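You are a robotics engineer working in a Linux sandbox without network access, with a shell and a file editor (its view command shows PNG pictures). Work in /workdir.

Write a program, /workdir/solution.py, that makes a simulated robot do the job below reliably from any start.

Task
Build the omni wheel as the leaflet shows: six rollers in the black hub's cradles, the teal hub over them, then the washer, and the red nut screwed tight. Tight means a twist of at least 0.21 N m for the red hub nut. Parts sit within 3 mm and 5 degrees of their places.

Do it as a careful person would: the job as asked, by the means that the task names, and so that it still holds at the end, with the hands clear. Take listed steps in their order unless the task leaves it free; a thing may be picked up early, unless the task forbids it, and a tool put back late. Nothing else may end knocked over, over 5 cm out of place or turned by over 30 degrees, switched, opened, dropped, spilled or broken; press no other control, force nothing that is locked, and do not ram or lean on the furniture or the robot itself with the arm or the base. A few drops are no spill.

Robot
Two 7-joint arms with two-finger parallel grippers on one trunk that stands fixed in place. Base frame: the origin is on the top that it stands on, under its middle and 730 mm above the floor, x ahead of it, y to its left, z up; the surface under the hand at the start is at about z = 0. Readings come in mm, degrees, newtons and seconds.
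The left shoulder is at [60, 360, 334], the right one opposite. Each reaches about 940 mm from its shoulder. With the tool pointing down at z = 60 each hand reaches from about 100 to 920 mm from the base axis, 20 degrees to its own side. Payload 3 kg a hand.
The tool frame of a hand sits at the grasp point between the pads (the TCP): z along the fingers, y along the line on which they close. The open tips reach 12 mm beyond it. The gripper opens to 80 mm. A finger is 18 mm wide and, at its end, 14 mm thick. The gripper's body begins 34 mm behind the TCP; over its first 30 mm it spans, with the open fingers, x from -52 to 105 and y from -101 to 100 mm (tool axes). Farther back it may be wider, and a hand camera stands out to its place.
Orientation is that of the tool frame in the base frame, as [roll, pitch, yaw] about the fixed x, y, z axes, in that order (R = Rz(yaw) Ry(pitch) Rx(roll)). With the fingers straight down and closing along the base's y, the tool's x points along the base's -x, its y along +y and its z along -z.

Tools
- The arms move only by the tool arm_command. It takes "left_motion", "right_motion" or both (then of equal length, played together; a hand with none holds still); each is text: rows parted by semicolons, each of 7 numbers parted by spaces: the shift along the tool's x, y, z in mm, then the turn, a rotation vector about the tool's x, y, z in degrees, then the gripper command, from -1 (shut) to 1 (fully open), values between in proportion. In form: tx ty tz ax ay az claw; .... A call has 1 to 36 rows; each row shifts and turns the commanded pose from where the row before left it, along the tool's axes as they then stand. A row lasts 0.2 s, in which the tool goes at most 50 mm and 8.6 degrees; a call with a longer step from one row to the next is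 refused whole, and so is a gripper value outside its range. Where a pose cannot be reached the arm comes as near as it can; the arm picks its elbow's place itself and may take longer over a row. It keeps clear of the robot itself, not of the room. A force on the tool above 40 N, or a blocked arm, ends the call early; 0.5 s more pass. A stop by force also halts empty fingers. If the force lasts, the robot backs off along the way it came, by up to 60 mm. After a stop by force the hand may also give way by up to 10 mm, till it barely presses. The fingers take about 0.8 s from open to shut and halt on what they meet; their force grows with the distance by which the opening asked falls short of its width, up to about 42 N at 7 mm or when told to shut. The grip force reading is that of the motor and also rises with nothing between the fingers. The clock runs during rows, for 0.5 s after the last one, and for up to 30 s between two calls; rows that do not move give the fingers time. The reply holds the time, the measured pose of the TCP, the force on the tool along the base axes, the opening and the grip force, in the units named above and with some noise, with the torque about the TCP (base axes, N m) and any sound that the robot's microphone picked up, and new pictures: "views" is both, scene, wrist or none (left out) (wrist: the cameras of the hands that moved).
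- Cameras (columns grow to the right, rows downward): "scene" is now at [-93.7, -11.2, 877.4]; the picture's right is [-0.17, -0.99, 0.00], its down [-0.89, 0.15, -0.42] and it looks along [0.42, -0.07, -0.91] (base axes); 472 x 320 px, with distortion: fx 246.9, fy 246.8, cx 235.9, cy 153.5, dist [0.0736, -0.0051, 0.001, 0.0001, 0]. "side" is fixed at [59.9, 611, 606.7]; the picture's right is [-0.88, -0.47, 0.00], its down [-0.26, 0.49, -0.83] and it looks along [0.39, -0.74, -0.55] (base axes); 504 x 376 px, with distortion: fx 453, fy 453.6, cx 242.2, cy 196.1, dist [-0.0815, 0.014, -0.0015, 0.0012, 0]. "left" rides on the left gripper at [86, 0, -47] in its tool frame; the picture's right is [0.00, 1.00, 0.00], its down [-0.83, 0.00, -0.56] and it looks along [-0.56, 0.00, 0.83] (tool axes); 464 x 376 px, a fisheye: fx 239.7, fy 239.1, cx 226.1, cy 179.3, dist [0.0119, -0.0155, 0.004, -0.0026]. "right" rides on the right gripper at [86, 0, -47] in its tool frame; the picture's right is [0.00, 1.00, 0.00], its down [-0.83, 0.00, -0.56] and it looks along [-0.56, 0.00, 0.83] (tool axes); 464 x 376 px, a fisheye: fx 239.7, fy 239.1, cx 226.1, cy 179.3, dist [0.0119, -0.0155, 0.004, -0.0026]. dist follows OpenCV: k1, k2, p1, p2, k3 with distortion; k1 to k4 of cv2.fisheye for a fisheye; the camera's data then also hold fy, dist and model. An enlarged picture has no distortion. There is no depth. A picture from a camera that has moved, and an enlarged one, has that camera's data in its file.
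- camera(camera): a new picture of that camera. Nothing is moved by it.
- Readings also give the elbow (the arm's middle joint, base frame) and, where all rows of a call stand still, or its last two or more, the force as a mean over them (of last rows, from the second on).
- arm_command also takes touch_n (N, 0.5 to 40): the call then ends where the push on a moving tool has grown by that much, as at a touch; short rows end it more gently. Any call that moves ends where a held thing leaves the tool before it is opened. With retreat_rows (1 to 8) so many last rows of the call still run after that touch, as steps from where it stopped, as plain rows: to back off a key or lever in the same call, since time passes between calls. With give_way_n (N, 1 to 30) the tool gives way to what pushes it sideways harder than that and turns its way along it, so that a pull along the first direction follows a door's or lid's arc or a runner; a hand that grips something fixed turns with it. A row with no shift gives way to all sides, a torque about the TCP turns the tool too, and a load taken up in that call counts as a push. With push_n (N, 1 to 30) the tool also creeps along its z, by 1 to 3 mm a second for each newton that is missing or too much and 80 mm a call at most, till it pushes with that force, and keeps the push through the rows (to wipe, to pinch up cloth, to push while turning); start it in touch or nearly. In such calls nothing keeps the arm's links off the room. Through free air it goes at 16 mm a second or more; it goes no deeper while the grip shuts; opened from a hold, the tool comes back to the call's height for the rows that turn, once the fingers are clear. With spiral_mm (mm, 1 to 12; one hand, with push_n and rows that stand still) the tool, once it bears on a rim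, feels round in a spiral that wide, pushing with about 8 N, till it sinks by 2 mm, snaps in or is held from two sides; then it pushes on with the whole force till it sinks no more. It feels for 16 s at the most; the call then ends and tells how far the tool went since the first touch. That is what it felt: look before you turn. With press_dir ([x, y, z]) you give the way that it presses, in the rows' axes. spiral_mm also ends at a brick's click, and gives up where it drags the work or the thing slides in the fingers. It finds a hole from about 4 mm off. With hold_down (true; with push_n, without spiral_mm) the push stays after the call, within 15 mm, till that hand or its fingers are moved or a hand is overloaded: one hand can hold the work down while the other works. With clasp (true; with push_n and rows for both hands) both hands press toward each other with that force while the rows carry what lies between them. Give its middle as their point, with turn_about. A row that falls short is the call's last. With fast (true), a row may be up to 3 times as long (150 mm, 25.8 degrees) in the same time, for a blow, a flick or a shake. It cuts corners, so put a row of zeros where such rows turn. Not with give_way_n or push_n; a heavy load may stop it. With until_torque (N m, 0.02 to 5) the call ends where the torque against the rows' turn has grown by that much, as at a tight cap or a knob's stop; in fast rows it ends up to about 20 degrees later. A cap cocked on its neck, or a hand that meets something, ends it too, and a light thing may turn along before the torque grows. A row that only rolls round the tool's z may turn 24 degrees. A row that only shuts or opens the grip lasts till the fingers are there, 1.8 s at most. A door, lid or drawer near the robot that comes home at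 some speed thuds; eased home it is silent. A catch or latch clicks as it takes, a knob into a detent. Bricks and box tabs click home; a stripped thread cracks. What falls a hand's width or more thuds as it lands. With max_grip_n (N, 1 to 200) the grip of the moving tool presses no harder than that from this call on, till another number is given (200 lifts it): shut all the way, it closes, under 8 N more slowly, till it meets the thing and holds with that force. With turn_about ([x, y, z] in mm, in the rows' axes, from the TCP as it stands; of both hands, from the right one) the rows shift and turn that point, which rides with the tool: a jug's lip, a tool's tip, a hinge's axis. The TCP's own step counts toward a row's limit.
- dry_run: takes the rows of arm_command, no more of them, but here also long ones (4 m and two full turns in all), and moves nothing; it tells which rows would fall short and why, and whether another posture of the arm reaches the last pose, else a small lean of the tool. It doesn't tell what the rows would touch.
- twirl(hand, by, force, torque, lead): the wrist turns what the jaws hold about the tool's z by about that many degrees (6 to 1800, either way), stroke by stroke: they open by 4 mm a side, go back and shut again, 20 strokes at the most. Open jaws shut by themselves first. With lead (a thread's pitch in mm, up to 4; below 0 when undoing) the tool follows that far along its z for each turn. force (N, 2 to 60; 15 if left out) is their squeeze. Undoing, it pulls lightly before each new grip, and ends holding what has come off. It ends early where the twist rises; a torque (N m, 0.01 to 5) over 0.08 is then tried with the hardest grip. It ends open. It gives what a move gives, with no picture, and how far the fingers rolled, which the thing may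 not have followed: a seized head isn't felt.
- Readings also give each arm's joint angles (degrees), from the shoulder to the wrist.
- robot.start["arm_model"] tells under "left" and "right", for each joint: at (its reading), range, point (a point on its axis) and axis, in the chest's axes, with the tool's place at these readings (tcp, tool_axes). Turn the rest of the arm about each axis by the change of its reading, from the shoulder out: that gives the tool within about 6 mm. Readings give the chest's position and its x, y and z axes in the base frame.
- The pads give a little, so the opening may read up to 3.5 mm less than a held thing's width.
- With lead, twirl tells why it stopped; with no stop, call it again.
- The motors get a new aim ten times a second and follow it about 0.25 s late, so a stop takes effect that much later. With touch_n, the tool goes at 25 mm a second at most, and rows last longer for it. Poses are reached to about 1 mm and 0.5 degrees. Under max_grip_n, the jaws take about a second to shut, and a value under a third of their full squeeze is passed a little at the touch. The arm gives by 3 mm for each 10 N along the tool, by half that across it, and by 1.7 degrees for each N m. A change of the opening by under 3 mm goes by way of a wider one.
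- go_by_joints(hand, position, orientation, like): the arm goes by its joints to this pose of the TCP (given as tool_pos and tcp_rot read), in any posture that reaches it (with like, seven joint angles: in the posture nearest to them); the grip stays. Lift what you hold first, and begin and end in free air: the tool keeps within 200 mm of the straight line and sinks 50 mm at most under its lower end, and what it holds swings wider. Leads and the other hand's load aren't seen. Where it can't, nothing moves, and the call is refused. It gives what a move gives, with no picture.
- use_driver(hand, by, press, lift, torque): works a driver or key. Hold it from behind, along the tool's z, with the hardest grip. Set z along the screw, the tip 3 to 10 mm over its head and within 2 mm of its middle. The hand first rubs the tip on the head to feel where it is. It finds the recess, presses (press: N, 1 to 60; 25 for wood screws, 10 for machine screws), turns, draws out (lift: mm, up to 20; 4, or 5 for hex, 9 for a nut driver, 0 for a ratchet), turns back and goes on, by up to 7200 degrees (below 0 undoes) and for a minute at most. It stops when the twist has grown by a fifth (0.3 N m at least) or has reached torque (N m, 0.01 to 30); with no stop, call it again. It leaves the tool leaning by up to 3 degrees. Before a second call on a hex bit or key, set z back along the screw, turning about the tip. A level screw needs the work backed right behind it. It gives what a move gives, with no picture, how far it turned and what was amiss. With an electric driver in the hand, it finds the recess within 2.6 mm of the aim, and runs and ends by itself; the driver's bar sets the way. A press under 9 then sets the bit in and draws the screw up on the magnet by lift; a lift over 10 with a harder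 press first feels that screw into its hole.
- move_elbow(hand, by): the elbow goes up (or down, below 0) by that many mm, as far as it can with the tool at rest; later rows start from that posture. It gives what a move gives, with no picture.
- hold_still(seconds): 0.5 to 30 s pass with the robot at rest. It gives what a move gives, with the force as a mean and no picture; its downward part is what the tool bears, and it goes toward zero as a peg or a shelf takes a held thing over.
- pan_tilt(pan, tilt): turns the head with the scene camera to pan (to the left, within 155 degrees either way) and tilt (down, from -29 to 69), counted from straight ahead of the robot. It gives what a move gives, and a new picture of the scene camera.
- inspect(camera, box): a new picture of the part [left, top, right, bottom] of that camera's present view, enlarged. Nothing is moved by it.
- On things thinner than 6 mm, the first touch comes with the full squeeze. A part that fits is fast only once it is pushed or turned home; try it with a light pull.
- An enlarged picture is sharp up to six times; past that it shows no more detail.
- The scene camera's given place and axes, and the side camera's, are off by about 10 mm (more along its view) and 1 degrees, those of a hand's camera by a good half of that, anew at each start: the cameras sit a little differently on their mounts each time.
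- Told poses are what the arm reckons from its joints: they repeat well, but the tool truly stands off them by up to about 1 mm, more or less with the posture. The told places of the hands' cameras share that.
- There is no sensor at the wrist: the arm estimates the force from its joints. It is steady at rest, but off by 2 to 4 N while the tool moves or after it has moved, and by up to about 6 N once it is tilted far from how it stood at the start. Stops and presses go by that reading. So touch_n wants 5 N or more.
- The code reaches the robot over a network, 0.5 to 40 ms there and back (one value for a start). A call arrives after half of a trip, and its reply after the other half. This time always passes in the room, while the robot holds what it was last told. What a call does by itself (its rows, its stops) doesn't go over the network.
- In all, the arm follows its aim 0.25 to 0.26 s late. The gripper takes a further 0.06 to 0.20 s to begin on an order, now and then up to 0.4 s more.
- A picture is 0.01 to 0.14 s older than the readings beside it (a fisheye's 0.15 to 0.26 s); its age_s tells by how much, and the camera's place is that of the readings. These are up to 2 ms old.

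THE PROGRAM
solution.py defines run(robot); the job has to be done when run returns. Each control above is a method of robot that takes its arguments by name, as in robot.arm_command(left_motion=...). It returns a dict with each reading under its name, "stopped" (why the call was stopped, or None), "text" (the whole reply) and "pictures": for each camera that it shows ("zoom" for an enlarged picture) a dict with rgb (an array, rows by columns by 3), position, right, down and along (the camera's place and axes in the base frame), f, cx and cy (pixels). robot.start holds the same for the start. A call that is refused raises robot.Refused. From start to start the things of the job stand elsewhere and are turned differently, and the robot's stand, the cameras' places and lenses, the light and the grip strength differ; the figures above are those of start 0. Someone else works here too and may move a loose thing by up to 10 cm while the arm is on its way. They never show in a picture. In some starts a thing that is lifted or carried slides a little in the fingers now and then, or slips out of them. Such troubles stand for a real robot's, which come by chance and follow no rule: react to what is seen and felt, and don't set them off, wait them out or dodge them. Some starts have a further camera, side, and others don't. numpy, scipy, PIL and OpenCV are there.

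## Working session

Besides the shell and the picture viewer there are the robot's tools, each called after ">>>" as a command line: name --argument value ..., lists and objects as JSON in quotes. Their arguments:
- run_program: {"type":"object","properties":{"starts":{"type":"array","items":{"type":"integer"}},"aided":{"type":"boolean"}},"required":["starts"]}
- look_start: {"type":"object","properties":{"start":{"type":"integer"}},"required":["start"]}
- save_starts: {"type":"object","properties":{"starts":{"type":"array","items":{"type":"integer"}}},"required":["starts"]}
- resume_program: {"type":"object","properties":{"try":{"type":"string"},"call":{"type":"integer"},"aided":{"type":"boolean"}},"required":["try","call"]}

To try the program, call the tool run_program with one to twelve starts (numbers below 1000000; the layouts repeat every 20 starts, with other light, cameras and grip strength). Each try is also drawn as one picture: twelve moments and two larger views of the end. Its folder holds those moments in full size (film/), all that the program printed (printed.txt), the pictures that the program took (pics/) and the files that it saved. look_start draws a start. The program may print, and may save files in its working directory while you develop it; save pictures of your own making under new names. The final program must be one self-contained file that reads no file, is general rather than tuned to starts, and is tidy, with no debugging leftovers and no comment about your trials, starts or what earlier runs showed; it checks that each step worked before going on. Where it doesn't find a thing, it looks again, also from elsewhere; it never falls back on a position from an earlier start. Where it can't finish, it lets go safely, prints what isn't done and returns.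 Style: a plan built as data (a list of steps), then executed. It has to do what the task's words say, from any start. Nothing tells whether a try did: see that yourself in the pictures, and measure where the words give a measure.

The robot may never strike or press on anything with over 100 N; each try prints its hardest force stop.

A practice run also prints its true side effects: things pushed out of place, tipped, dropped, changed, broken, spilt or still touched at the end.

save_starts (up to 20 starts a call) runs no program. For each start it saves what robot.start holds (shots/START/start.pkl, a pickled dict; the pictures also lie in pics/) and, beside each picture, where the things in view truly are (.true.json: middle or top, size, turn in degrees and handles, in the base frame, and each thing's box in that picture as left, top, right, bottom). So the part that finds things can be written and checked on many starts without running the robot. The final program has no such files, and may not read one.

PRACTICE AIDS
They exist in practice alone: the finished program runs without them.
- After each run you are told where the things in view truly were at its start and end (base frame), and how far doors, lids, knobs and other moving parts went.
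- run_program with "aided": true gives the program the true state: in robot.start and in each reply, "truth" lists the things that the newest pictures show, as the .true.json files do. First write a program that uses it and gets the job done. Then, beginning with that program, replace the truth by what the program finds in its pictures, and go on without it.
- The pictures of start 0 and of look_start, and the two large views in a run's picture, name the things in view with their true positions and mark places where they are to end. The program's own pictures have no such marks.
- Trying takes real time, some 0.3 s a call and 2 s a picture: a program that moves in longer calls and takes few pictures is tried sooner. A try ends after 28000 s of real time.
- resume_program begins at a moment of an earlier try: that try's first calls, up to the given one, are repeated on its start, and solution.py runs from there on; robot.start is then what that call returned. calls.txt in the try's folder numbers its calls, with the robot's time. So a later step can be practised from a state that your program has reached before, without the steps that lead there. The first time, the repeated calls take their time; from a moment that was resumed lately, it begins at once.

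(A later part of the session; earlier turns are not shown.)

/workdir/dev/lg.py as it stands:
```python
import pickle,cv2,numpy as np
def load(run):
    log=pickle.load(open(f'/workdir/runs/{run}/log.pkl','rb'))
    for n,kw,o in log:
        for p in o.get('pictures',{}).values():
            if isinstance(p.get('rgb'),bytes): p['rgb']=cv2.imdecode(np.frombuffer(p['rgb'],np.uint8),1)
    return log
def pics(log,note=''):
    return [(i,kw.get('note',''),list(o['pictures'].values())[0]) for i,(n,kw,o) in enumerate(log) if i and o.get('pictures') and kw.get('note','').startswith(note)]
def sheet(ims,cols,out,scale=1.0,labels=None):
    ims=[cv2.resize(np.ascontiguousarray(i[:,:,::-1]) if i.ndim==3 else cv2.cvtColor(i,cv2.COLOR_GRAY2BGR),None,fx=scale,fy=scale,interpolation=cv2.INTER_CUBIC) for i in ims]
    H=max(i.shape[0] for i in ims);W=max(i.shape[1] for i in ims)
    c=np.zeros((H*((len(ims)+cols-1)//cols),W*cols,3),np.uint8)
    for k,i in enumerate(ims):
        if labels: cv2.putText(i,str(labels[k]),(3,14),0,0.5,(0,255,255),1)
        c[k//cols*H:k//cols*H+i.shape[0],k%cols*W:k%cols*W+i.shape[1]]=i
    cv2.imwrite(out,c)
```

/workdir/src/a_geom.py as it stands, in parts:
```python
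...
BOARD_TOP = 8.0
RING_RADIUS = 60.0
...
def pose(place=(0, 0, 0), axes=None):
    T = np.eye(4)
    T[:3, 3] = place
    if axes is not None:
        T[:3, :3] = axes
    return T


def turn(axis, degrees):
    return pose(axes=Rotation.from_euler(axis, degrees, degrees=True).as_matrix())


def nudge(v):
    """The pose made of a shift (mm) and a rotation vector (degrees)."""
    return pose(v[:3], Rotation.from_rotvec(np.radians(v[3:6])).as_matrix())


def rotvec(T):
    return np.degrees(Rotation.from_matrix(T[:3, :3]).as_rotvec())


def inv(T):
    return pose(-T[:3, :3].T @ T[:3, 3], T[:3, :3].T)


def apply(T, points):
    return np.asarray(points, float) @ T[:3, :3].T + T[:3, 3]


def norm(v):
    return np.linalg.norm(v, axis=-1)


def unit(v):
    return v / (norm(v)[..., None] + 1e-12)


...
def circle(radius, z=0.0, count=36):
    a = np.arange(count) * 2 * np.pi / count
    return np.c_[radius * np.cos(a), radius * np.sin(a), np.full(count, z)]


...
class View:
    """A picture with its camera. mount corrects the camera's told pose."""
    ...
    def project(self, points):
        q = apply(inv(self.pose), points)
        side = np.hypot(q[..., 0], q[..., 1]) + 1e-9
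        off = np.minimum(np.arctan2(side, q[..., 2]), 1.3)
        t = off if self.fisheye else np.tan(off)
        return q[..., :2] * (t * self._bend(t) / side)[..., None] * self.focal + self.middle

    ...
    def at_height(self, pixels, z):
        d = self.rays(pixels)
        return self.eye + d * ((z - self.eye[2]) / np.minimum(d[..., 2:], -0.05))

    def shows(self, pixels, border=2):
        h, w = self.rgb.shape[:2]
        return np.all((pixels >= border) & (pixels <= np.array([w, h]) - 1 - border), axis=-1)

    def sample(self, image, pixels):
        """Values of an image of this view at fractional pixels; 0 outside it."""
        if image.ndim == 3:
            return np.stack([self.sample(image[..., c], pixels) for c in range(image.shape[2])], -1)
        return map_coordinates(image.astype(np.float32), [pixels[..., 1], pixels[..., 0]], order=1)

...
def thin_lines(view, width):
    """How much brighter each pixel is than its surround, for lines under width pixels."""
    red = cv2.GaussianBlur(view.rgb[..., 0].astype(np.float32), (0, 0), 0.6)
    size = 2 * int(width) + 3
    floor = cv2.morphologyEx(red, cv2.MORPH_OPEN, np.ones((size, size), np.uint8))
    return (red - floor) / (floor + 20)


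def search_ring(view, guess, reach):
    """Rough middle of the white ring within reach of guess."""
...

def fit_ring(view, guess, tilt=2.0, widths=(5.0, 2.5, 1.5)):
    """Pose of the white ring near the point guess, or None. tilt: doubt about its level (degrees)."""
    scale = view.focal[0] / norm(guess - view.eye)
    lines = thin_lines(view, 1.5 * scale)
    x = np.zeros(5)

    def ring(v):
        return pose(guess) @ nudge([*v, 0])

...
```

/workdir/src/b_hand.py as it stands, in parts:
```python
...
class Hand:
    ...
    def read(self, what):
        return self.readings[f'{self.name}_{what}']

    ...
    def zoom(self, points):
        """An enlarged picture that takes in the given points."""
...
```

View /workdir/pics/m1.png

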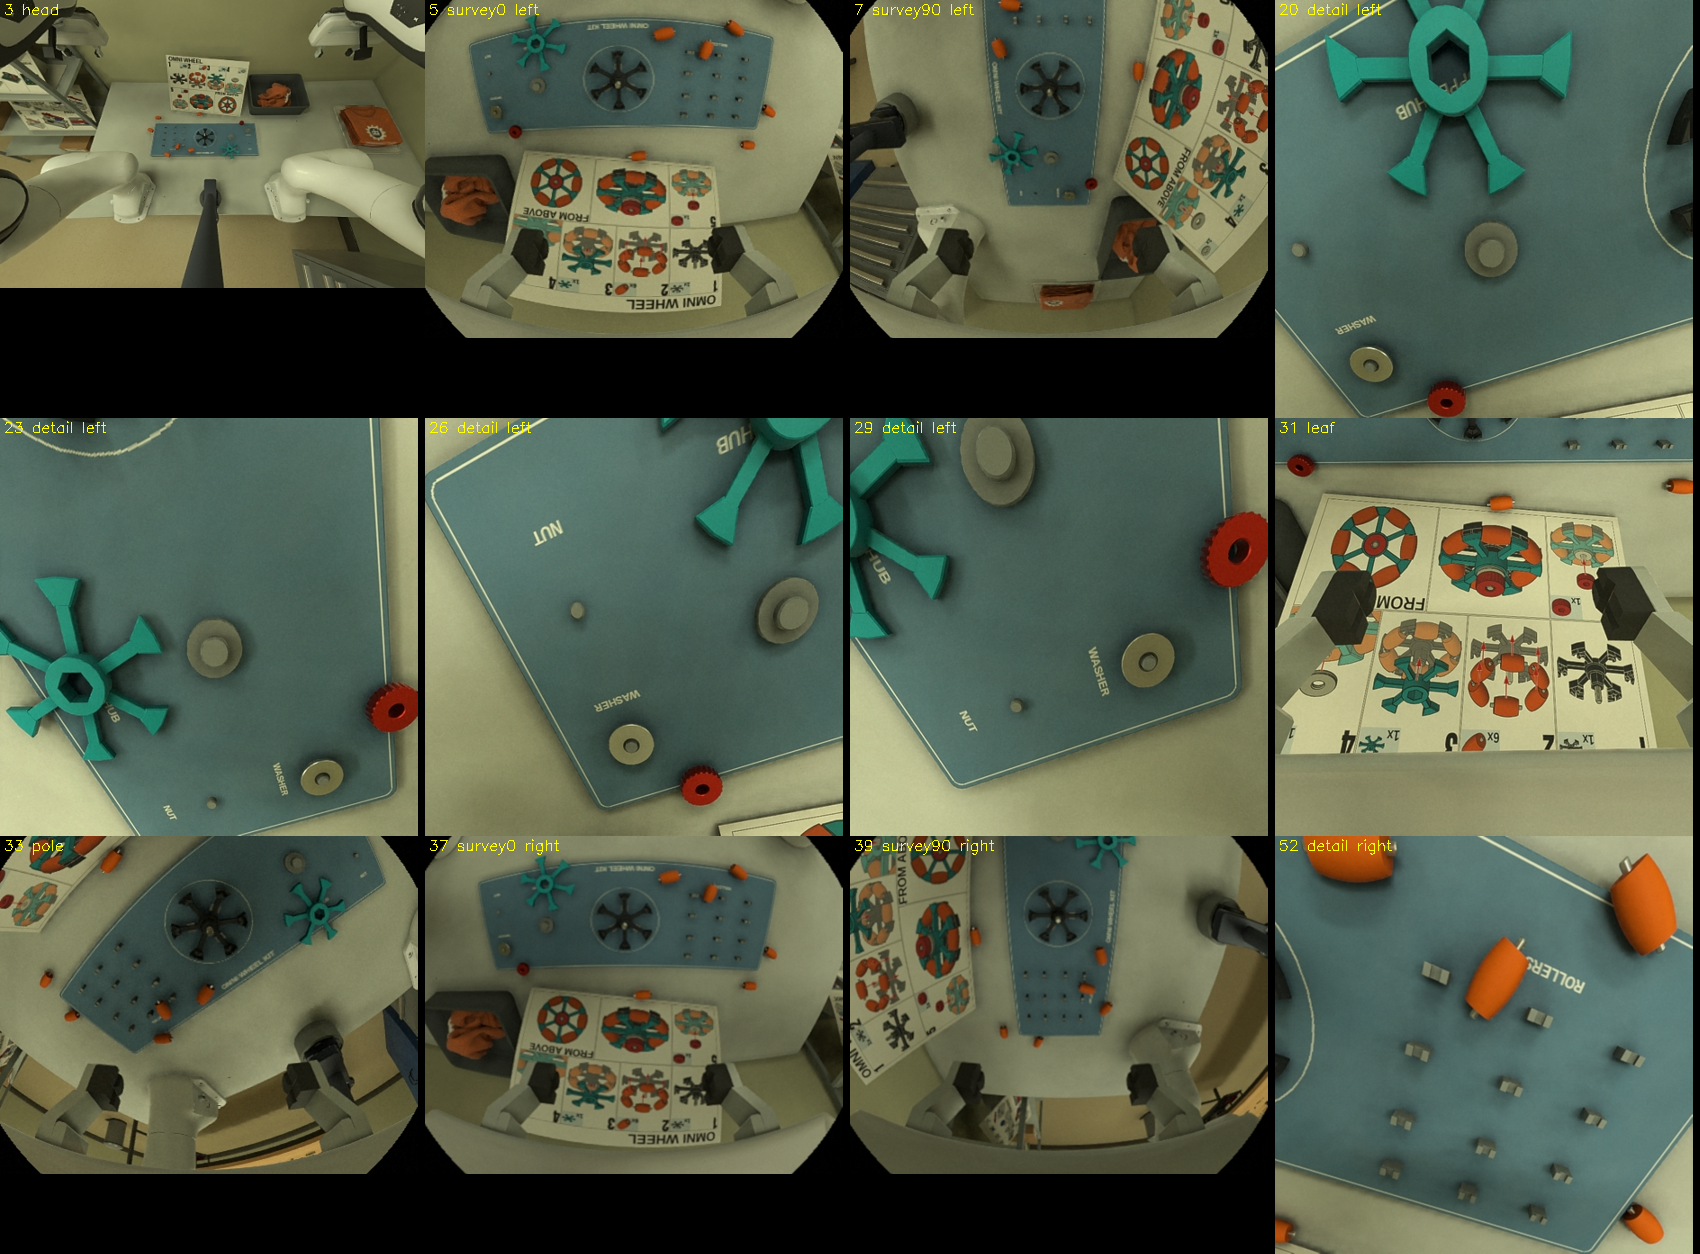

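```bash
cd /workdir; cat > dev/t_cal.py <<'E'
import sys,time; sys.path.insert(0,'dev')
from lg import *
exec(open('src/a_geom.py').read())
def calibrate(views, guess):
    rings=[]
    for v in views:
        g=search_ring(v,guess,45)
        T=fit_ring(v,g,tilt=3)
        if T is None: print('  fail'); continue
        print('  ',np.round(g,1),np.round(T[:3,3],2),np.round(rotvec(T),2))
        rings.append((v.told, inv(v.pose)@T))
    def miss(x):
        M=nudge(x[:6]); out=[x[:3]/10,x[3:6]/2]
        for told,S in rings:
            T=told@M@S
            out+= [(T[:3,3]-[x[6],x[7],BOARD_TOP])/0.4, T[:2,2]/0.003]
        return np.concatenate(out)
    r=least_squares(miss,np.r_[np.zeros(6),guess[:2]])
    print('  x',np.round(r.x,2)); print(np.round(r.fun[6:].reshape(-1,5)*[.4,.4,.4,.17,.17],2))
    print('  sd',np.round(np.sqrt(np.diag(np.linalg.inv(r.jac.T@r.jac))),2))
    return nudge(r.x[:6]),r.x[6:]
if __name__=='__main__':
  out={}
  for run,hub in (('007_start7',[328,30,8]),('007_start17',[328,80,8]),('007_start13',[228,-70,8])):
    log=load(run)
    for n in ('left','right'):
        P=pics(log,'ring '+n)
        if run.endswith('13') and n=='right': continue
        print(run,n); t=time.time()
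        out[run,n]=calibrate([View(p) for i,_,p in P],np.array(hub,float)+[10,-10,0])[0]; print(time.time()-t)
  pickle.dump(out,open('dev/mounts.pkl','wb'))
E
python3 dev/t_cal.py
```

```text
007_start7 left
   [330.  30.   8.] [330.11  29.55   8.51] [0.07 0.11 0.  ]
   [327.  32.   8.] [327.89  31.63   9.02] [2.35 1.08 0.  ]
   [324.  29.   8.] [323.95  29.57   8.9 ] [0.24 0.17 0.  ]
   [325.  30.   8.] [324.7   30.17   9.  ] [0.   0.32 0.  ]
   [327.  27.   8.] [326.12  27.32   8.4 ] [-0.87 -0.73  0.  ]
  x [-1.0100e+00  7.7000e-01  1.6700e+00 -1.7000e-01  8.8000e-01  6.0000e-02
  3.2722e+02  2.9560e+01]
[[ 0.29 -0.04 -0.07  0.71  0.4 ]
 [-0.1  -0.07  0.23  0.73 -1.63]
 [ 0.07 -0.14  0.1  -0.51 -0.6 ]
 [-0.13 -0.03  0.18 -0.37 -0.36]
 [-0.13  0.29 -0.45 -0.49  0.13]]
  sd [0.57 0.29 0.18 0.07 0.24 0.34 0.19 0.2 ]
0.2339494228363037
007_start7 right
   [323.4  22.8   1.3] [323.18  22.2    0.35] [-0.18  0.06  0.  ]
   [318.5  33.   -1.5] [320.2   33.46  -0.39] [-0.8   2.83  0.  ]
   [331.   39.7  -0.7] [3.3026e+02 3.9600e+01 1.8000e-01] [-0.08 -0.05  0.  ]
   [ 3.309e+02  3.910e+01 -3.000e-01] [3.3084e+02 3.8750e+01 2.9000e-01] [0.11 0.19 0.  ]
   [336.4  29.1   1.3] [336.67  28.66  -0.4 ] [ 0.74 -0.85  0.  ]
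  x [ 5.9000e-01 -1.1600e+00 -1.1260e+01  4.9000e-01 -9.0000e-01  8.0000e-02
  3.2768e+02  3.0230e+01]
[[-0.27 -0.01  0.    0.21 -0.66]
 [ 0.47 -0.3  -0.07  2.01  0.47]
 [-0.18  0.11  0.15 -0.35  0.87]
 [ 0.03  0.4   0.29 -0.11  0.68]
 [-0.05 -0.21 -0.39 -0.11 -0.3 ]]
  sd [0.63 0.3  0.19 0.07 0.24 0.34 0.22 0.2 ]
0.2244725227355957
007_start17 left
   [331.1  83.7   4.7] [330.49  83.61   3.82] [-0.35  0.09  0.  ]
   [326.2  82.6   5. ] [326.95  82.19   4.58] [0.82 0.78 0.  ]
   [327.7  77.5   3.7] [327.31  77.82   4.9 ] [ 0.71 -0.13  0.  ]
   [327.7  78.6   5.4] [327.37  77.81   5.03] [0.45 0.07 0.  ]
   [331.9  77.8   4.7] [331.24  78.61   4.54] [-0.98 -0.51  0.  ]
  x [ 1.9500e+00  8.7000e-01 -3.2700e+00 -2.2000e-01  4.0000e-01 -2.2000e-01
  3.2922e+02  8.0470e+01]
[[ 0.04  0.03 -0.52  0.38  0.41]
 [ 0.11  0.13 -0.13  0.77 -0.51]
 [ 0.21 -0.16  0.27 -0.42 -0.71]
 [-0.16 -0.16  0.4  -0.23 -0.45]
 [-0.2   0.16 -0.03 -0.56  0.67]]
  sd [0.59 0.29 0.19 0.07 0.24 0.34 0.19 0.21]
0.22222518920898438
007_start17 right
   [327.7  76.6  11.1] [328.79  76.6   12.29] [0.59 0.48 0.  ]
   [324.9  78.1  10.9] [325.8   78.3   11.85] [0.32 0.7  0.  ]
   [326.6  81.7  12.1] [326.67  82.36  12.7 ] [-1.35 -0.54  0.  ]
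   [326.2  82.5  13. ] [326.13  83.09  12.55] [-1.   -0.47  0.  ]
   [330.9  80.9  11.1] [330.47  81.22  12.38] [-0.   -0.27  0.  ]
  x [-3.4200e+00 -4.1100e+00  2.6900e+00 -1.0000e-01  1.3000e-01  7.5000e-01
  3.2783e+02  7.9860e+01]
[[-0.15  0.07 -0.14  0.16 -0.16]
 [ 0.43 -0.3  -0.38  1.06  0.06]
 [-0.09  0.2   0.44 -0.14  0.97]
 [-0.13  0.4   0.29 -0.08  0.62]
 [-0.05 -0.37 -0.21 -0.56 -0.43]]
  sd [0.59 0.29 0.19 0.07 0.24 0.35 0.22 0.2 ]
0.20759344100952148
007_start13 left
   [230.4 -65.2   4.8] [230.27 -64.88   4.31] [-0.46 -0.94  0.  ]
   [222.8 -65.9   4.9] [223.8  -64.82   4.91] [-1.75  3.05  0.  ]
   [222.7 -74.5   3.7] [222.27 -74.43   4.44] [0.8  0.78 0.  ]
   [223.3 -75.1   2.6] [223.73 -74.82   4.39] [0.59 0.99 0.  ]
   [229.9 -74.6   4.7] [230.76 -74.47   3.43] [-1.21 -0.08  0.  ]
  x [ 4.8800e+00  1.7000e-01 -4.4800e+00  5.0000e-02  6.0000e-02  7.9000e-01
  2.2747e+02 -7.0020e+01]
[[-0.45  0.16 -0.12 -0.52  0.75]
 [ 0.89  0.34  0.61  2.82  2.14]
 [-0.61 -0.    0.19  0.32 -1.02]
 [ 0.26 -0.78  0.16  0.53 -0.8 ]
 [-0.08  0.28 -0.85  0.07  0.72]]
  sd [0.59 0.29 0.19 0.07 0.23 0.34 0.2  0.24]
0.32512378692626953
```

```bash
cd /workdir; cat dev/meas.py | head -70; python3 - <<'E'
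import sys; sys.path.insert(0,'dev')
from lg import *
import glob
fs=sorted(glob.glob('runs/004_start0/pics/*zoom.png'))
ims=[cv2.imread(f)[:,:,::-1] for f in fs]
sheet(ims,5,'pics/m1.png',0.8,[f[-12:-9] for f in fs])
E
```

```text
import pickle,sys,numpy as np,cv2
sys.path.insert(0,'dev')
from base import *
from scipy.optimize import least_squares
from scipy.ndimage import map_coordinates
log=pickle.load(open('runs/004_start0/log.pkl','rb'))
V=[(n,pics['zoom'],st) for n,pics,tr,st in log if 'zoom' in pics]
def corr(p,x):
    q=dict(p); A=cam_axes(p)
    q['position']=np.array(p['position'])+A.T@x[:3]
    B=(A.T@Rot.from_rotvec(np.radians(x[3:6])).as_matrix()).T
    q['right'],q['down'],q['along']=B
    return q
def onplane(p,uv,z):
    d=np.c_[(uv-[p['cx'],p['cy']])/p['f'],np.ones(len(uv))]@cam_axes(p)
    return p['position']+d*((z-p['position'][2])/d[:,2])[:,None]
C=np.array([328,-70,8.])
def ringpts(p,R,w):
    g=p['rgb'].astype(float)[:,:,0]
    out=[]
    rr=np.arange(-w,w,0.1)+R
    for a in np.radians(np.arange(0,360,3)):
        P=C+np.c_[rr*np.cos(a),rr*np.sin(a),0*rr]
        uv=project(p,P)
        if uv.min()<1 or uv[:,0].max()>g.shape[1]-2 or uv[:,1].max()>g.shape[0]-2: continue
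        s=map_coordinates(g,uv[:,::-1].T,order=1)
        k=s.argmax(); m=np.median(s)
        if s[k]-m<40 or k<12 or k>len(s)-12 or s.min()<m*0.7 : continue
        wgt=np.clip(s-(m+s[k])/2,0,None)
        if (wgt>0).sum()>20: continue
        out.append((uv*wgt[:,None]).sum(0)/wgt.sum())
    return np.array(out).reshape(-1,2)
x=np.zeros(6);R=60
use=[0,3,8,9]
for w in(12,3):
    pts=[ringpts(corr(V[i][1],x),R,w) for i in use]
    def res(y):
        return np.concatenate([np.linalg.norm(onplane(corr(V[i][1],y),q,8)[:,:2]-C[:2],axis=1)-y[6] for i,q in zip(use,pts)])
    s=least_squares(res,np.r_[x,R],loss='soft_l1',f_scale=0.3); x,R=s.x[:6],s.x[6]
    print([len(q) for q in pts],s.x.round(2),np.median(abs(s.fun)))
if __name__=='__main__':
  for i,q in zip(use,pts):
    P=onplane(corr(V[i][1],x),q,8)[:,:2]
    s=least_squares(lambda c:np.linalg.norm(P-c[:2],axis=1)-c[2],[328,-70,R],loss='soft_l1',f_scale=0.1)
    print(i,s.x.round(2),np.median(abs(s.fun)))
def ortho(p,c,half,z,S=12,u=(1,0,0),v=(0,1,0),grid=5):
    n=int(2*half*S)
    a=(np.arange(n)+.5)/S-half
    X,Y=np.meshgrid(a,-a)
    P=np.array([c[0],c[1],z])+X.reshape(-1,1)*np.array(u,float)+Y.reshape(-1,1)*np.array(v,float)
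    uv=project(p,P).reshape(n,n,2).astype(np.float32)
    im=cv2.remap(p['rgb'][:,:,::-1],uv[...,0],uv[...,1],cv2.INTER_CUBIC)
    im=(255*(im/255.)**0.6).astype(np.uint8)
    for g in range(-int(half//grid)*grid,int(half)+1,grid):
        k=int((g+half)*S)
        o=im.copy()
        cv2.line(o,(k,0),(k,n),(0,0,255) if g==0 else (0,255,255),1); cv2.line(o,(0,n-k),(n,n-k),(0,0,255) if g==0 else (0,255,255),1)
        im=cv2.addWeighted(o,0.4,im,0.6,0)
        cv2.putText(im,str(g),(k+2,12),0,0.4,(255,0,0),1); cv2.putText(im,str(g),(2,n-k-2),0,0.4,(255,0,0),1)
    return im
if __name__=='__main__':
    for i,v in enumerate(V): print(i,v[0],corr(v[1],x)['position'].round(1),v[1]['f'])
    a=ortho(corr(V[0][1],x),C,55,22,S=8)
    b=ortho(corr(V[9][1],x),C,55,30,S=8,u=(1,0,0),v=(0,0,1))
    c=ortho(corr(V[10][1],x),C,27.5,35,S=16,u=(1,0,0),v=(0,0,1))
    d=ortho(corr(V[2][1],x),C,22,14,S=20)
    cv2.imwrite('pics/m1.png',np.vstack([np.hstack([a,b]),np.hstack([c,d])]))
```

View /workdir/pics/m1.png

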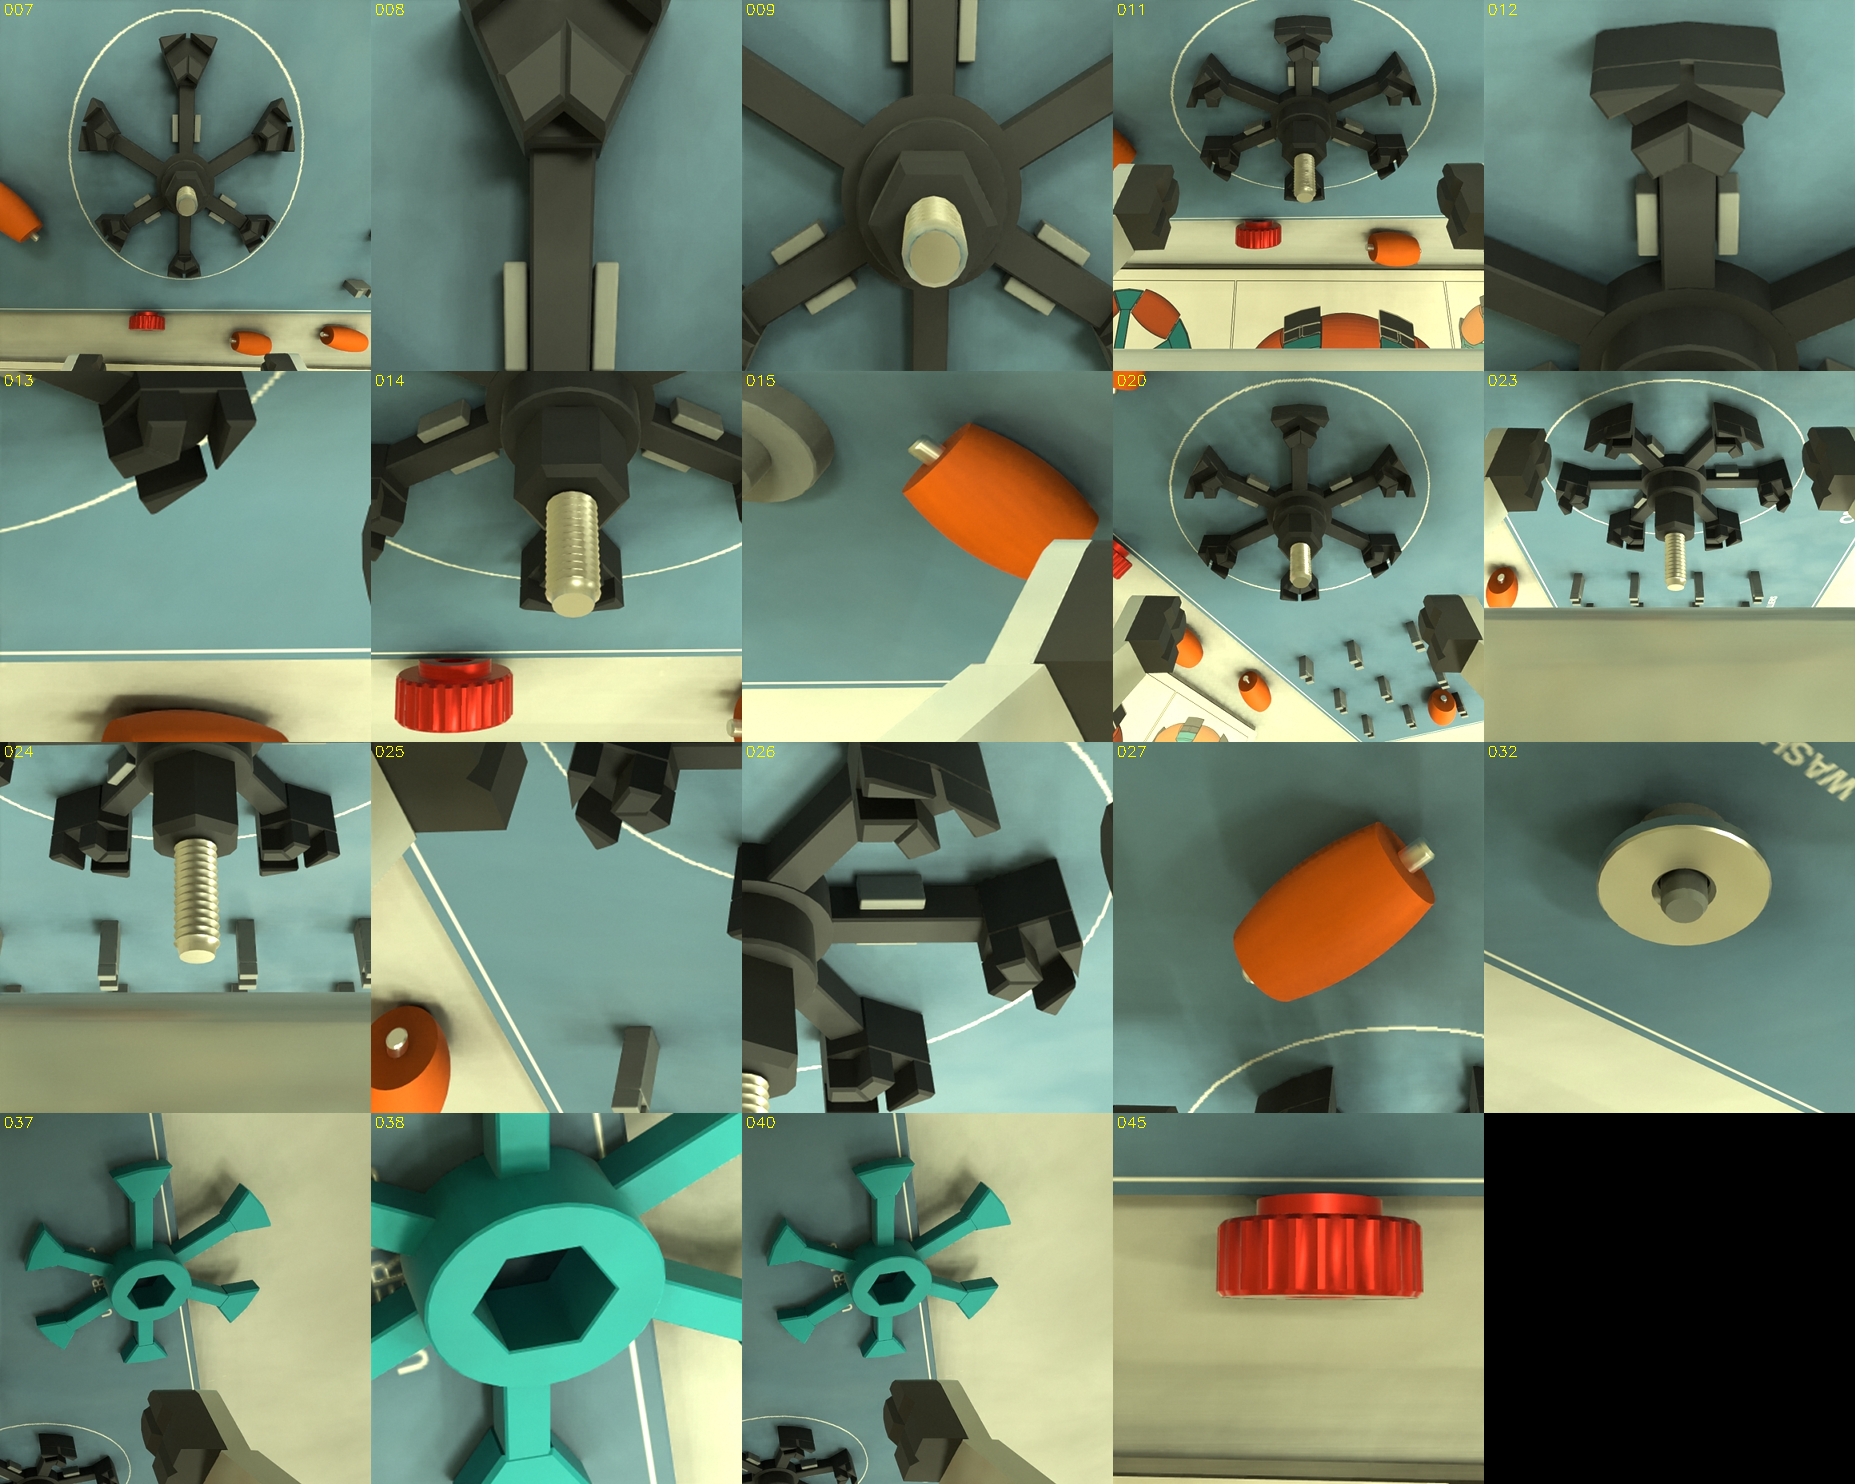

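```bash
cd /workdir; python3 - <<'E'
s=open('src/a_geom.py').read()
i=s.index('def fit_ring')
s=s[:i]+'''def ring_pixels(view, middle, width):
    """Pixels on the white line that runs within width mm of a ring about middle."""
    lines = thin_lines(view, 1.5 * view.focal[0] / norm(middle - view.eye))
    radii = RING_RADIUS + np.arange(-width, width + 0.01, 0.1)
    pixels = view.project(middle + circle(1, count=180)[:, None] * radii[:, None])
    profile = view.sample(lines, pixels)
    peak, where = profile.max(1), profile.argmax(1)
    weight = np.clip(profile - peak[:, None] / 2, 0, None)
    weight *= np.abs(np.arange(len(radii)) - where[:, None]) < 12
    good = (peak > 0.12) & view.shows(pixels).all(1) & (weight[:, 0] == 0) & (weight[:, -1] == 0)
    return (pixels[good] * weight[good, :, None]).sum(1) / weight[good].sum(1)[:, None]


def ring_misses(view, pixels, middle):
    return norm(view.at_height(pixels, middle[2]) - middle) - RING_RADIUS


def fit_ring(view, guess, widths=(4.0, 2.0), doubt=10.0):
    """Middle of the white ring near guess, or None. doubt: how far its height may be off."""
    middle = guess
    for width in widths:
        pixels = ring_pixels(view, middle, width)
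        if len(pixels) < 40:
            return None
        middle = least_squares(lambda m: np.r_[ring_misses(view, pixels, m) / 0.2, (m[2] - guess[2]) / doubt],
                               middle, loss='soft_l1').x
    return middle if (np.abs(ring_misses(view, pixels, middle)) < 0.7).sum() >= 40 else None


def fit_mount(views, middles):
    """How a hand camera truly sits, and the ring's middle, from its views of the ring."""
    sightings = [ring_pixels(view, middle, 2.5) for view, middle in zip(views, middles)]

    def misses(x):
        slack = x[8:].reshape(-1, 3)
        parts = [x[:3] / 10, x[3:6] / 2, x[8:] / 0.12]
        for view, pixels, off in zip(views, sightings, slack):
            view.pose = view.told @ nudge(x[:6])
            parts.append(ring_misses(view, pixels, np.r_[x[6:8], BOARD_TOP] + off) / 0.3)
        return np.concatenate(parts)

    x = np.r_[np.zeros(6), np.mean(middles, 0)[:2], np.zeros(3 * len(views))]
    x = least_squares(misses, least_squares(misses, x).x, loss='soft_l1').x
    return nudge(x[:6]), np.r_[x[6:8], BOARD_TOP], np.abs(x[8:]).max()
'''
open('src/a_geom.py','w').write(s)
E
cat > dev/t_cal.py <<'E'
import sys,time; sys.path.insert(0,'dev')
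from lg import *
exec(open('src/a_geom.py').read())
np.set_printoptions(suppress=True,precision=2,linewidth=150)
out={}
for run,hub in (('007_start7',[328,30,8]),('007_start17',[328,80,8]),('007_start13',[228,-70,8])):
    log=load(run)
    for n in ('left','right'):
        P=pics(log,'ring '+n)
        if run.endswith('13') and n=='right': continue
        print(run,n); t=time.time()
        V=[View(p) for i,_,p in P]; g=np.array(hub,float)+[10,-10,0]
        mids=[fit_ring(v,search_ring(v,g,45)) for v in V]
        M,mid,sl=fit_mount(V,mids)
        print(M[:3,3],rotvec(M),mid,sl,time.time()-t)
        for i,_,p in P:
            v=View(p,M); m=fit_ring(v,mid); px=ring_pixels(v,m,2); e=ring_misses(v,px,m); print('    ',m-hub,len(px),np.median(abs(e)).round(3))
        out[run,n]=M
pickle.dump(out,open('dev/mounts.pkl','wb'))
E
python3 dev/t_cal.py
```

```text
007_start7 left
[1.07 1.13 1.73] [-0.08  0.15  0.49] [327.14  29.52   8.  ] 0.20466833720549413 0.462160587310791
     [-0.78 -0.51  0.04] 165 0.081
     [-0.87 -0.49 -0.  ] 180 0.126
     [-0.99 -0.71 -0.03] 172 0.079
     [-0.81 -0.41  0.13] 154 0.068
     [-0.86 -0.33 -0.14] 161 0.135
007_start7 right
[ -1.17  -2.28 -11.43] [ 0.18 -0.33 -0.27] [327.73  30.3    8.  ] 0.19954298594079048 0.4477977752685547
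     [-0.44  0.31  0.05] 164 0.088
     [-0.06  0.2   0.03] 180 0.106
     [-0.41  0.52 -0.06] 179 0.08
     [-0.18  0.26  0.09] 156 0.072
     [-0.22  0.3  -0.25] 163 0.133
007_start17 left
[ 3.33  0.96 -3.17] [-0.19 -0.05  0.02] [329.23  80.57   8.  ] 0.5178811628110778 0.41860461235046387
     [ 1.13  0.6  -0.57] 163 0.068
     [1.32 0.66 0.06] 180 0.121
     [1.33 0.44 0.05] 179 0.086
     [1.17 0.62 0.28] 153 0.076
     [ 1.21  0.56 -0.13] 171 0.147
007_start17 right
[-4.13 -4.38  2.62] [-0.18  0.37  0.53] [327.89  79.8    8.  ] 0.3345791445970145 0.43839001655578613
     [-0.22 -0.11 -0.01] 160 0.065
     [ 0.25 -0.31  0.03] 171 0.113
     [-0.17 -0.15 -0.02] 178 0.111
     [-0.19 -0.1   0.07] 162 0.096
     [ 0.01 -0.4  -0.11] 163 0.14
007_start13 left
[ 3.56 -2.25 -5.11] [-0.64  0.44  0.72] [227.15 -70.12   8.  ] 0.18106493470373788 0.44307494163513184
     [-0.79 -0.07 -0.1 ] 164 0.072
     [-0.84 -0.11 -0.12] 161 0.112
     [-0.88 -0.16  0.15] 177 0.08
     [-0.79 -0.16  0.21] 155 0.068
     [-1.   -0.05 -0.06] 164 0.147
```

```bash
cd /workdir; cat > src/c_fit.py <<'E'


# ---------------------------------------------------------------- fitting shapes to pictures

def lathe(profile, count=36):
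    """Points of a round body about z; profile lists (radius, z)."""
    return np.vstack([circle(radius, z, count) for radius, z in profile])


def block(xs, ys, zs):
    return np.array(list(itertools.product(xs, ys, zs)), float)


def sixfold(points):
    return [apply(turn('z', 60 * k), points) for k in range(6)]


def shares(rgb):
    """Red, green and blue as shares of the strongest of them."""
    c = rgb.astype(np.float32) + 2
    return np.moveaxis(c / c.max(-1, keepdims=True), -1, 0)


def below(value, limit, soft=0.12):
    return np.clip(0.5 + (limit - value) / (2 * soft), 0, 1)


def orange(rgb):
    r, g, b = shares(rgb)
    return np.minimum.reduce([below(g, 0.66), below(-g, -0.24, 0.06), below(b, 0.4), below(-rgb[..., 0].astype(float), -25, 10)])


def red(rgb):
    r, g, b = shares(rgb)
    return np.minimum.reduce([below(g - b, 0.16, 0.06), below(g, 0.55), below(-rgb[..., 0].astype(float), -22, 10)])


def teal(rgb):
    r, g, b = shares(rgb)
    return np.minimum.reduce([below(r, 0.45, 0.08), below(-g, -0.85), below(-rgb[..., 1].astype(float), -25, 10)])


def steel(rgb):
    r, g, b = shares(rgb)
    return np.minimum(below(b - r, 0.08, 0.1), below(-b, -0.45))


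def hull(view, points):
    """Indices and pixels of the corners of a convex body's outline, anticlockwise."""
    pixels = view.project(points)
    corners = cv2.convexHull(pixels.astype(np.float32), returnPoints=False)[:, 0]
    return corners, pixels[corners]


def outward(corners):
    along = unit(np.roll(corners, -1, 0) - corners)
    return np.c_[along[:, 1], -along[:, 0]]


def covered(pixels, corners, margin):
    return np.einsum('nka,ka->nk', pixels[:, None] - corners, outward(corners)).max(1) < margin


def outline(view, pieces, T, screens, spacing=1.0):
    """Points on the visible outline of convex pieces at pose T, with their normals in the picture."""
    scale = view.focal[0] / norm(T[:3, 3] - view.eye)
    hulls = [hull(view, apply(T, piece)) for piece in pieces]
    hidden = [hull(view, screen)[1] for screen in screens]
    points, normals = [], []
    for piece, (index, corners) in zip(pieces, hulls):
        ends = np.cumsum(norm(np.roll(corners, -1, 0) - corners))
        marks = np.arange(0.25, ends[-1], spacing * scale)
        edge = np.searchsorted(ends, marks)
        back = ((ends[edge] - marks) / np.diff(ends, prepend=0)[edge])[:, None]
        found = piece[index[edge]] * back + piece[np.roll(index, -1)[edge]] * (1 - back)
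        pixels = view.project(apply(T, found))
        keep = view.shows(pixels, 6)
        for other in [c for _, c in hulls if c is not corners] + hidden:
            keep &= ~covered(pixels, other, 0.7 * scale)
        points.append(found[keep])
        normals.append(outward(corners)[edge[keep]])
    return np.vstack(points), np.vstack(normals)


def edges_near(view, colour, pixels, normals, reach):
    """For each pixel, how far along its normal the colour ends, and whether it clearly does."""
    steps = np.linspace(-1, 1, 61) * (reach + 4)
    rgb = view.sample(view.rgb, pixels[:, None] + normals[:, None] * steps[:, None])
    span = max(2, round(3.5 / (steps[1] - steps[0])))
    total = np.cumsum(colour(rgb), 1)
    drop = (2 * total[:, span:-span] - total[:, :-2 * span] - total[:, 2 * span:]) / span
    best = (drop * (1 - 0.5 * (steps[span:-span] / steps[-1]) ** 2)).argmax(1)
    rows = np.arange(len(pixels))
    window = rgb[rows[:, None], best[:, None] + np.arange(2 * span + 1)]
    inside, outside = window[:, :2].mean(1), window[:, -2:].mean(1)
    mix = np.einsum('nka,na->nk', window - outside[:, None], inside - outside) / (norm(inside - outside)[:, None] ** 2 + 1)
    return steps[best] + (np.clip(mix, 0, 1).sum(1) - 0.5) * (steps[1] - steps[0]), drop[rows, best] > 0.3


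def fit_outline(views, pieces, colour, T, belief, reaches=(4, 3, 2, 1, 0.6), screens=lambda view, T: []):
    """Pose near T at which the outline lies on the colour's edges, and the share of it that does.

    belief(T) gives further misses, in standard deviations; reaches are the search widths in mm."""
    share = 0.0
    for reach in reaches:
        marks = []
        for view in views:
            scale = view.focal[0] / norm(T[:3, 3] - view.eye)
            points, normals = outline(view, pieces, T, screens(view, T))
            pixels = view.project(apply(T, points))
            offsets, clear = edges_near(view, colour, pixels, normals, reach * scale)
            marks.append((view, points[clear], normals[clear], (pixels + normals * offsets[:, None])[clear],
                          max(0.3 * reach * scale, 0.6), len(points)))
        if sum(len(m[1]) for m in marks) < 12:
            return T, 0.0

        def misses(x):
            return np.concatenate([((view.project(apply(T @ nudge(x), points)) - seen) * normals).sum(1) / noise
                                   for view, points, normals, seen, noise, _ in marks])

        def softened(x):
            m = misses(x)
            return np.r_[np.sign(m) * np.sqrt(np.log1p(m ** 2)), belief(T @ nudge(x)), x / 50]

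        x = least_squares(softened, np.zeros(6), max_nfev=8).x
        share = (np.abs(misses(x)) < 2).sum() / sum(m[5] for m in marks)
        T = T @ nudge(x)
    return T, share
E
cat > dev/t_shape.py <<'E'
import sys,time; sys.path.insert(0,'dev')
from lg import *
exec(open('src/a_geom.py').read()); exec(open('src/c_fit.py').read())
np.set_printoptions(suppress=True,precision=2,linewidth=150)
MO=pickle.load(open('dev/mounts.pkl','rb'))
def draw(v,pieces,T,scr=[],k=2,crop=True):
    im=cv2.resize(v.rgb,None,fx=k,fy=k,interpolation=cv2.INTER_CUBIC)
    pts,n=outline(v,pieces,T,scr); px=(v.project(apply(T,pts))+.5)*k-.5
    for p in px: cv2.circle(im,tuple(np.round(p*16).astype(int)),16,(255,255,0),-1,cv2.LINE_AA,4)
    if crop and len(px):
        lo=np.clip(px.min(0)-30,0,None).astype(int); hi=(px.max(0)+30).astype(int); im=im[lo[1]:hi[1],lo[0]:hi[0]]
        im=cv2.resize(im,None,fx=460/max(im.shape),fy=460/max(im.shape),interpolation=cv2.INTER_AREA)
    return im
def tealshape(p):
    rb,hs,ws,r0,w0,r1,w1,r2,zh,zl=p
    head=np.vstack([block([r0],[-w0,w0],[-7.5+zl,-7.5+zh]),block([r1],[-w1,w1],[-7.5+zl,-7.5+zh]),block([r2],[0],[-7.5+zl,-7.5+zh])])
    return [lathe([(rb,-7.5),(rb,7.5)])]+sixfold(block([12,r0+1],[-ws,ws],[-7.5,-7.5+hs]))+sixfold(head)
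def rollershape(p):
    r,re,h=p
    z=np.linspace(-h,h,11); return [lathe(zip(r-(r-re)*(z/h)**2,z))]
def nutshape(p):
    r,c,rc,zc=p
    return [lathe([(r-c,zc),(r,zc+c),(r,6.5-c),(r-c,6.5)]),lathe([(rc,-6.5),(rc,zc)])]
def fitshape(groups,mk,p,colour,sd):
    p=np.array(p,float); p0=p.copy()
    Ts=[g[1] for g in groups]
    for it in range(4):
        for i,g in enumerate(groups):
            Ts[i],sh=fit_outline(g[0],mk(p),colour,Ts[i],g[2],(4,3,2,1) if it==0 else (1,.6))
            if it==3: print('   ',Ts[i][:3,3],Ts[i][:3,2],round(sh,2))
        # shape: numeric
        obs=[]
        for i,g in enumerate(groups):
            for v in g[0]:
                sc=v.focal[0]/norm(Ts[i][:3,3]-v.eye)
                for j,piece in enumerate(mk(p)):
                    others=[apply(Ts[i],q) for k,q in enumerate(mk(p)) if k!=j]
                    pts,n=outline(v,[piece],Ts[i],others)
                    if not len(pts): continue
                    px=v.project(apply(Ts[i],pts)); o,c=edges_near(v,colour,px,n,1.0*sc)
                    obs.append((i,v,j,n[c],(px+n*o[:,None])[c],sc))
        def res(x):
            P=mk(x[:len(p)]); X=x[len(p):].reshape(-1,6); out=[(x[:len(p)]-p0)/sd,X.ravel()/20]
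            TT=[T@nudge(y) for T,y in zip(Ts,X)]
            for i,v,j,n,seen,sc in obs:
                out.append(((v.project(apply(TT[i],P[j]))@n.T).max(0)-(seen*n).sum(1))/sc/0.15)
            out+=[g[2](T) for g,T in zip(groups,TT)]
            return np.concatenate(out)
        r=least_squares(res,np.r_[p,np.zeros(6*len(Ts))],loss='soft_l1',max_nfev=10)
        Ts=[T@nudge(y) for T,y in zip(Ts,r.x[len(p):].reshape(-1,6))]; p=r.x[:len(p)]
        print(p,np.median(abs(r.fun))*.15)
    return p,Ts
if __name__=='__main__':
    logs={r:load(r) for r in ('007_start7','007_start17')}
    def views(run,arm,at,rad):
        V=[View(p,MO[run,arm]) for i,n,p in pics(logs[run]) if n in('detail '+arm,'ring '+arm)]
        return [v for v in V if v.shows(v.project(np.array(at,float)),rad)]
    flat=lambda z:(lambda T:np.r_[(T[2,3]-z)/0.1,T[:2,2]/0.002])
    ims=[]
    G=[(views('007_start7','left',[251,-105,15],0),pose([251,-105,15.5])@turn('z',160+30),flat(15.5)),(views('007_start17','left',[269,-76,15],0),pose([269,-76,15.5])@turn('z',-175+30),flat(15.5))]
    print([len(g[0]) for g in G])
    p,Ts=fitshape(G,tealshape,[14,6,3,36,4,49.5,10.5,51,6,0],teal,2)
    for g,T in zip(G,Ts): ims+=[draw(v,tealshape(p),T) for v in g[0]]
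    G=[(views('007_start7','left',[416,-182,15],10),pose([416,-182,14.5]),flat(14.5)),(views('007_start17','left',[446,80,7],10),pose([446,80,6.5]),flat(6.5))]
    G=[g for g in G if g[0]]
    p,Ts=fitshape(G,nutshape,[14,.5,8.5,-3.5],red,1)
    for g,T in zip(G,Ts): ims+=[draw(v,nutshape(p),T) for v in g[0]]
    rest=lambda z:(lambda T:np.r_[(T[2,3]-z)/0.2])
    G=[(views(r,'right',c,30),pose(c)@turn('z',y)@turn('y',90),rest(c[2])) for r,c,y in [('007_start7',[222,227,17.5],62),('007_start7',[268,176,17.5],-18),('007_start7',[247,104,17.5],-72),('007_start17',[229,228,17.5],-5),('007_start17',[288,173,17.5],103)]]
    G=[g for g in G if g[0]]
    p,Ts=fitshape(G,rollershape,[9.5,7.3,14.5],orange,1)
    for g,T in zip(G,Ts): ims+=[draw(v,rollershape(p),T) for v in g[0]][:2]
    sheet(ims[:20],5,'pics/m1.png',0.8)
E
time python3 dev/t_shape.py
```

```text
[2, 3]
[15.31  6.14  3.15 36.67  3.38 49.37  9.67 50.55  5.76  0.69] 0.27158413053546904
[15.57  6.53  3.14 36.66  3.16 49.44  9.81 50.53  6.01  1.81] 0.23551848360260608
[15.59  6.61  3.13 36.49  3.21 49.47  9.99 50.53  6.05  2.15] 0.21181202554632186
    [ 249.96 -105.45   16.18] [ 0. -0.  1.] 0.9
    [270.17 -75.4   16.16] [-0.01  0.    1.  ] 0.85
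[15.59  6.62  3.13 36.49  3.11 49.49 10.02 50.55  6.06  2.17] 0.2087727816905112
[13.47  0.84  8.5  -4.17] 0.18747592810296385
[13.43  0.8   8.5  -4.13] 0.22255735653159128
[13.43  0.82  8.5  -4.12] 0.22212738385907532
    [ 415.36 -182.32   14.5 ] [-0.  0.  1.] 0.82
    [447.36  80.72   6.5 ] [-0.  0.  1.] 0.84
[13.42  0.78  8.5  -4.16] 0.21763417801931953
[ 9.84  7.66 14.86] 0.1090546935441053
[ 9.86  7.66 14.92] 0.11362043311129308
[ 9.86  7.67 14.92] 0.11310591438701939
    [222.18 226.79  18.29] [ 0.47  0.88 -0.07] 0.97
    [268.   176.25  17.62] [ 0.95 -0.31 -0.08] 0.96
    [246.91 103.93  17.35] [ 0.31 -0.95 -0.1 ] 0.98
    [287.92 172.23  17.75] [-0.22  0.97  0.08] 0.95
[ 9.86  7.66 14.92] 0.10959352402331986
real	0m10.230s
user	0m15.549s
sys	0m0.116s
```

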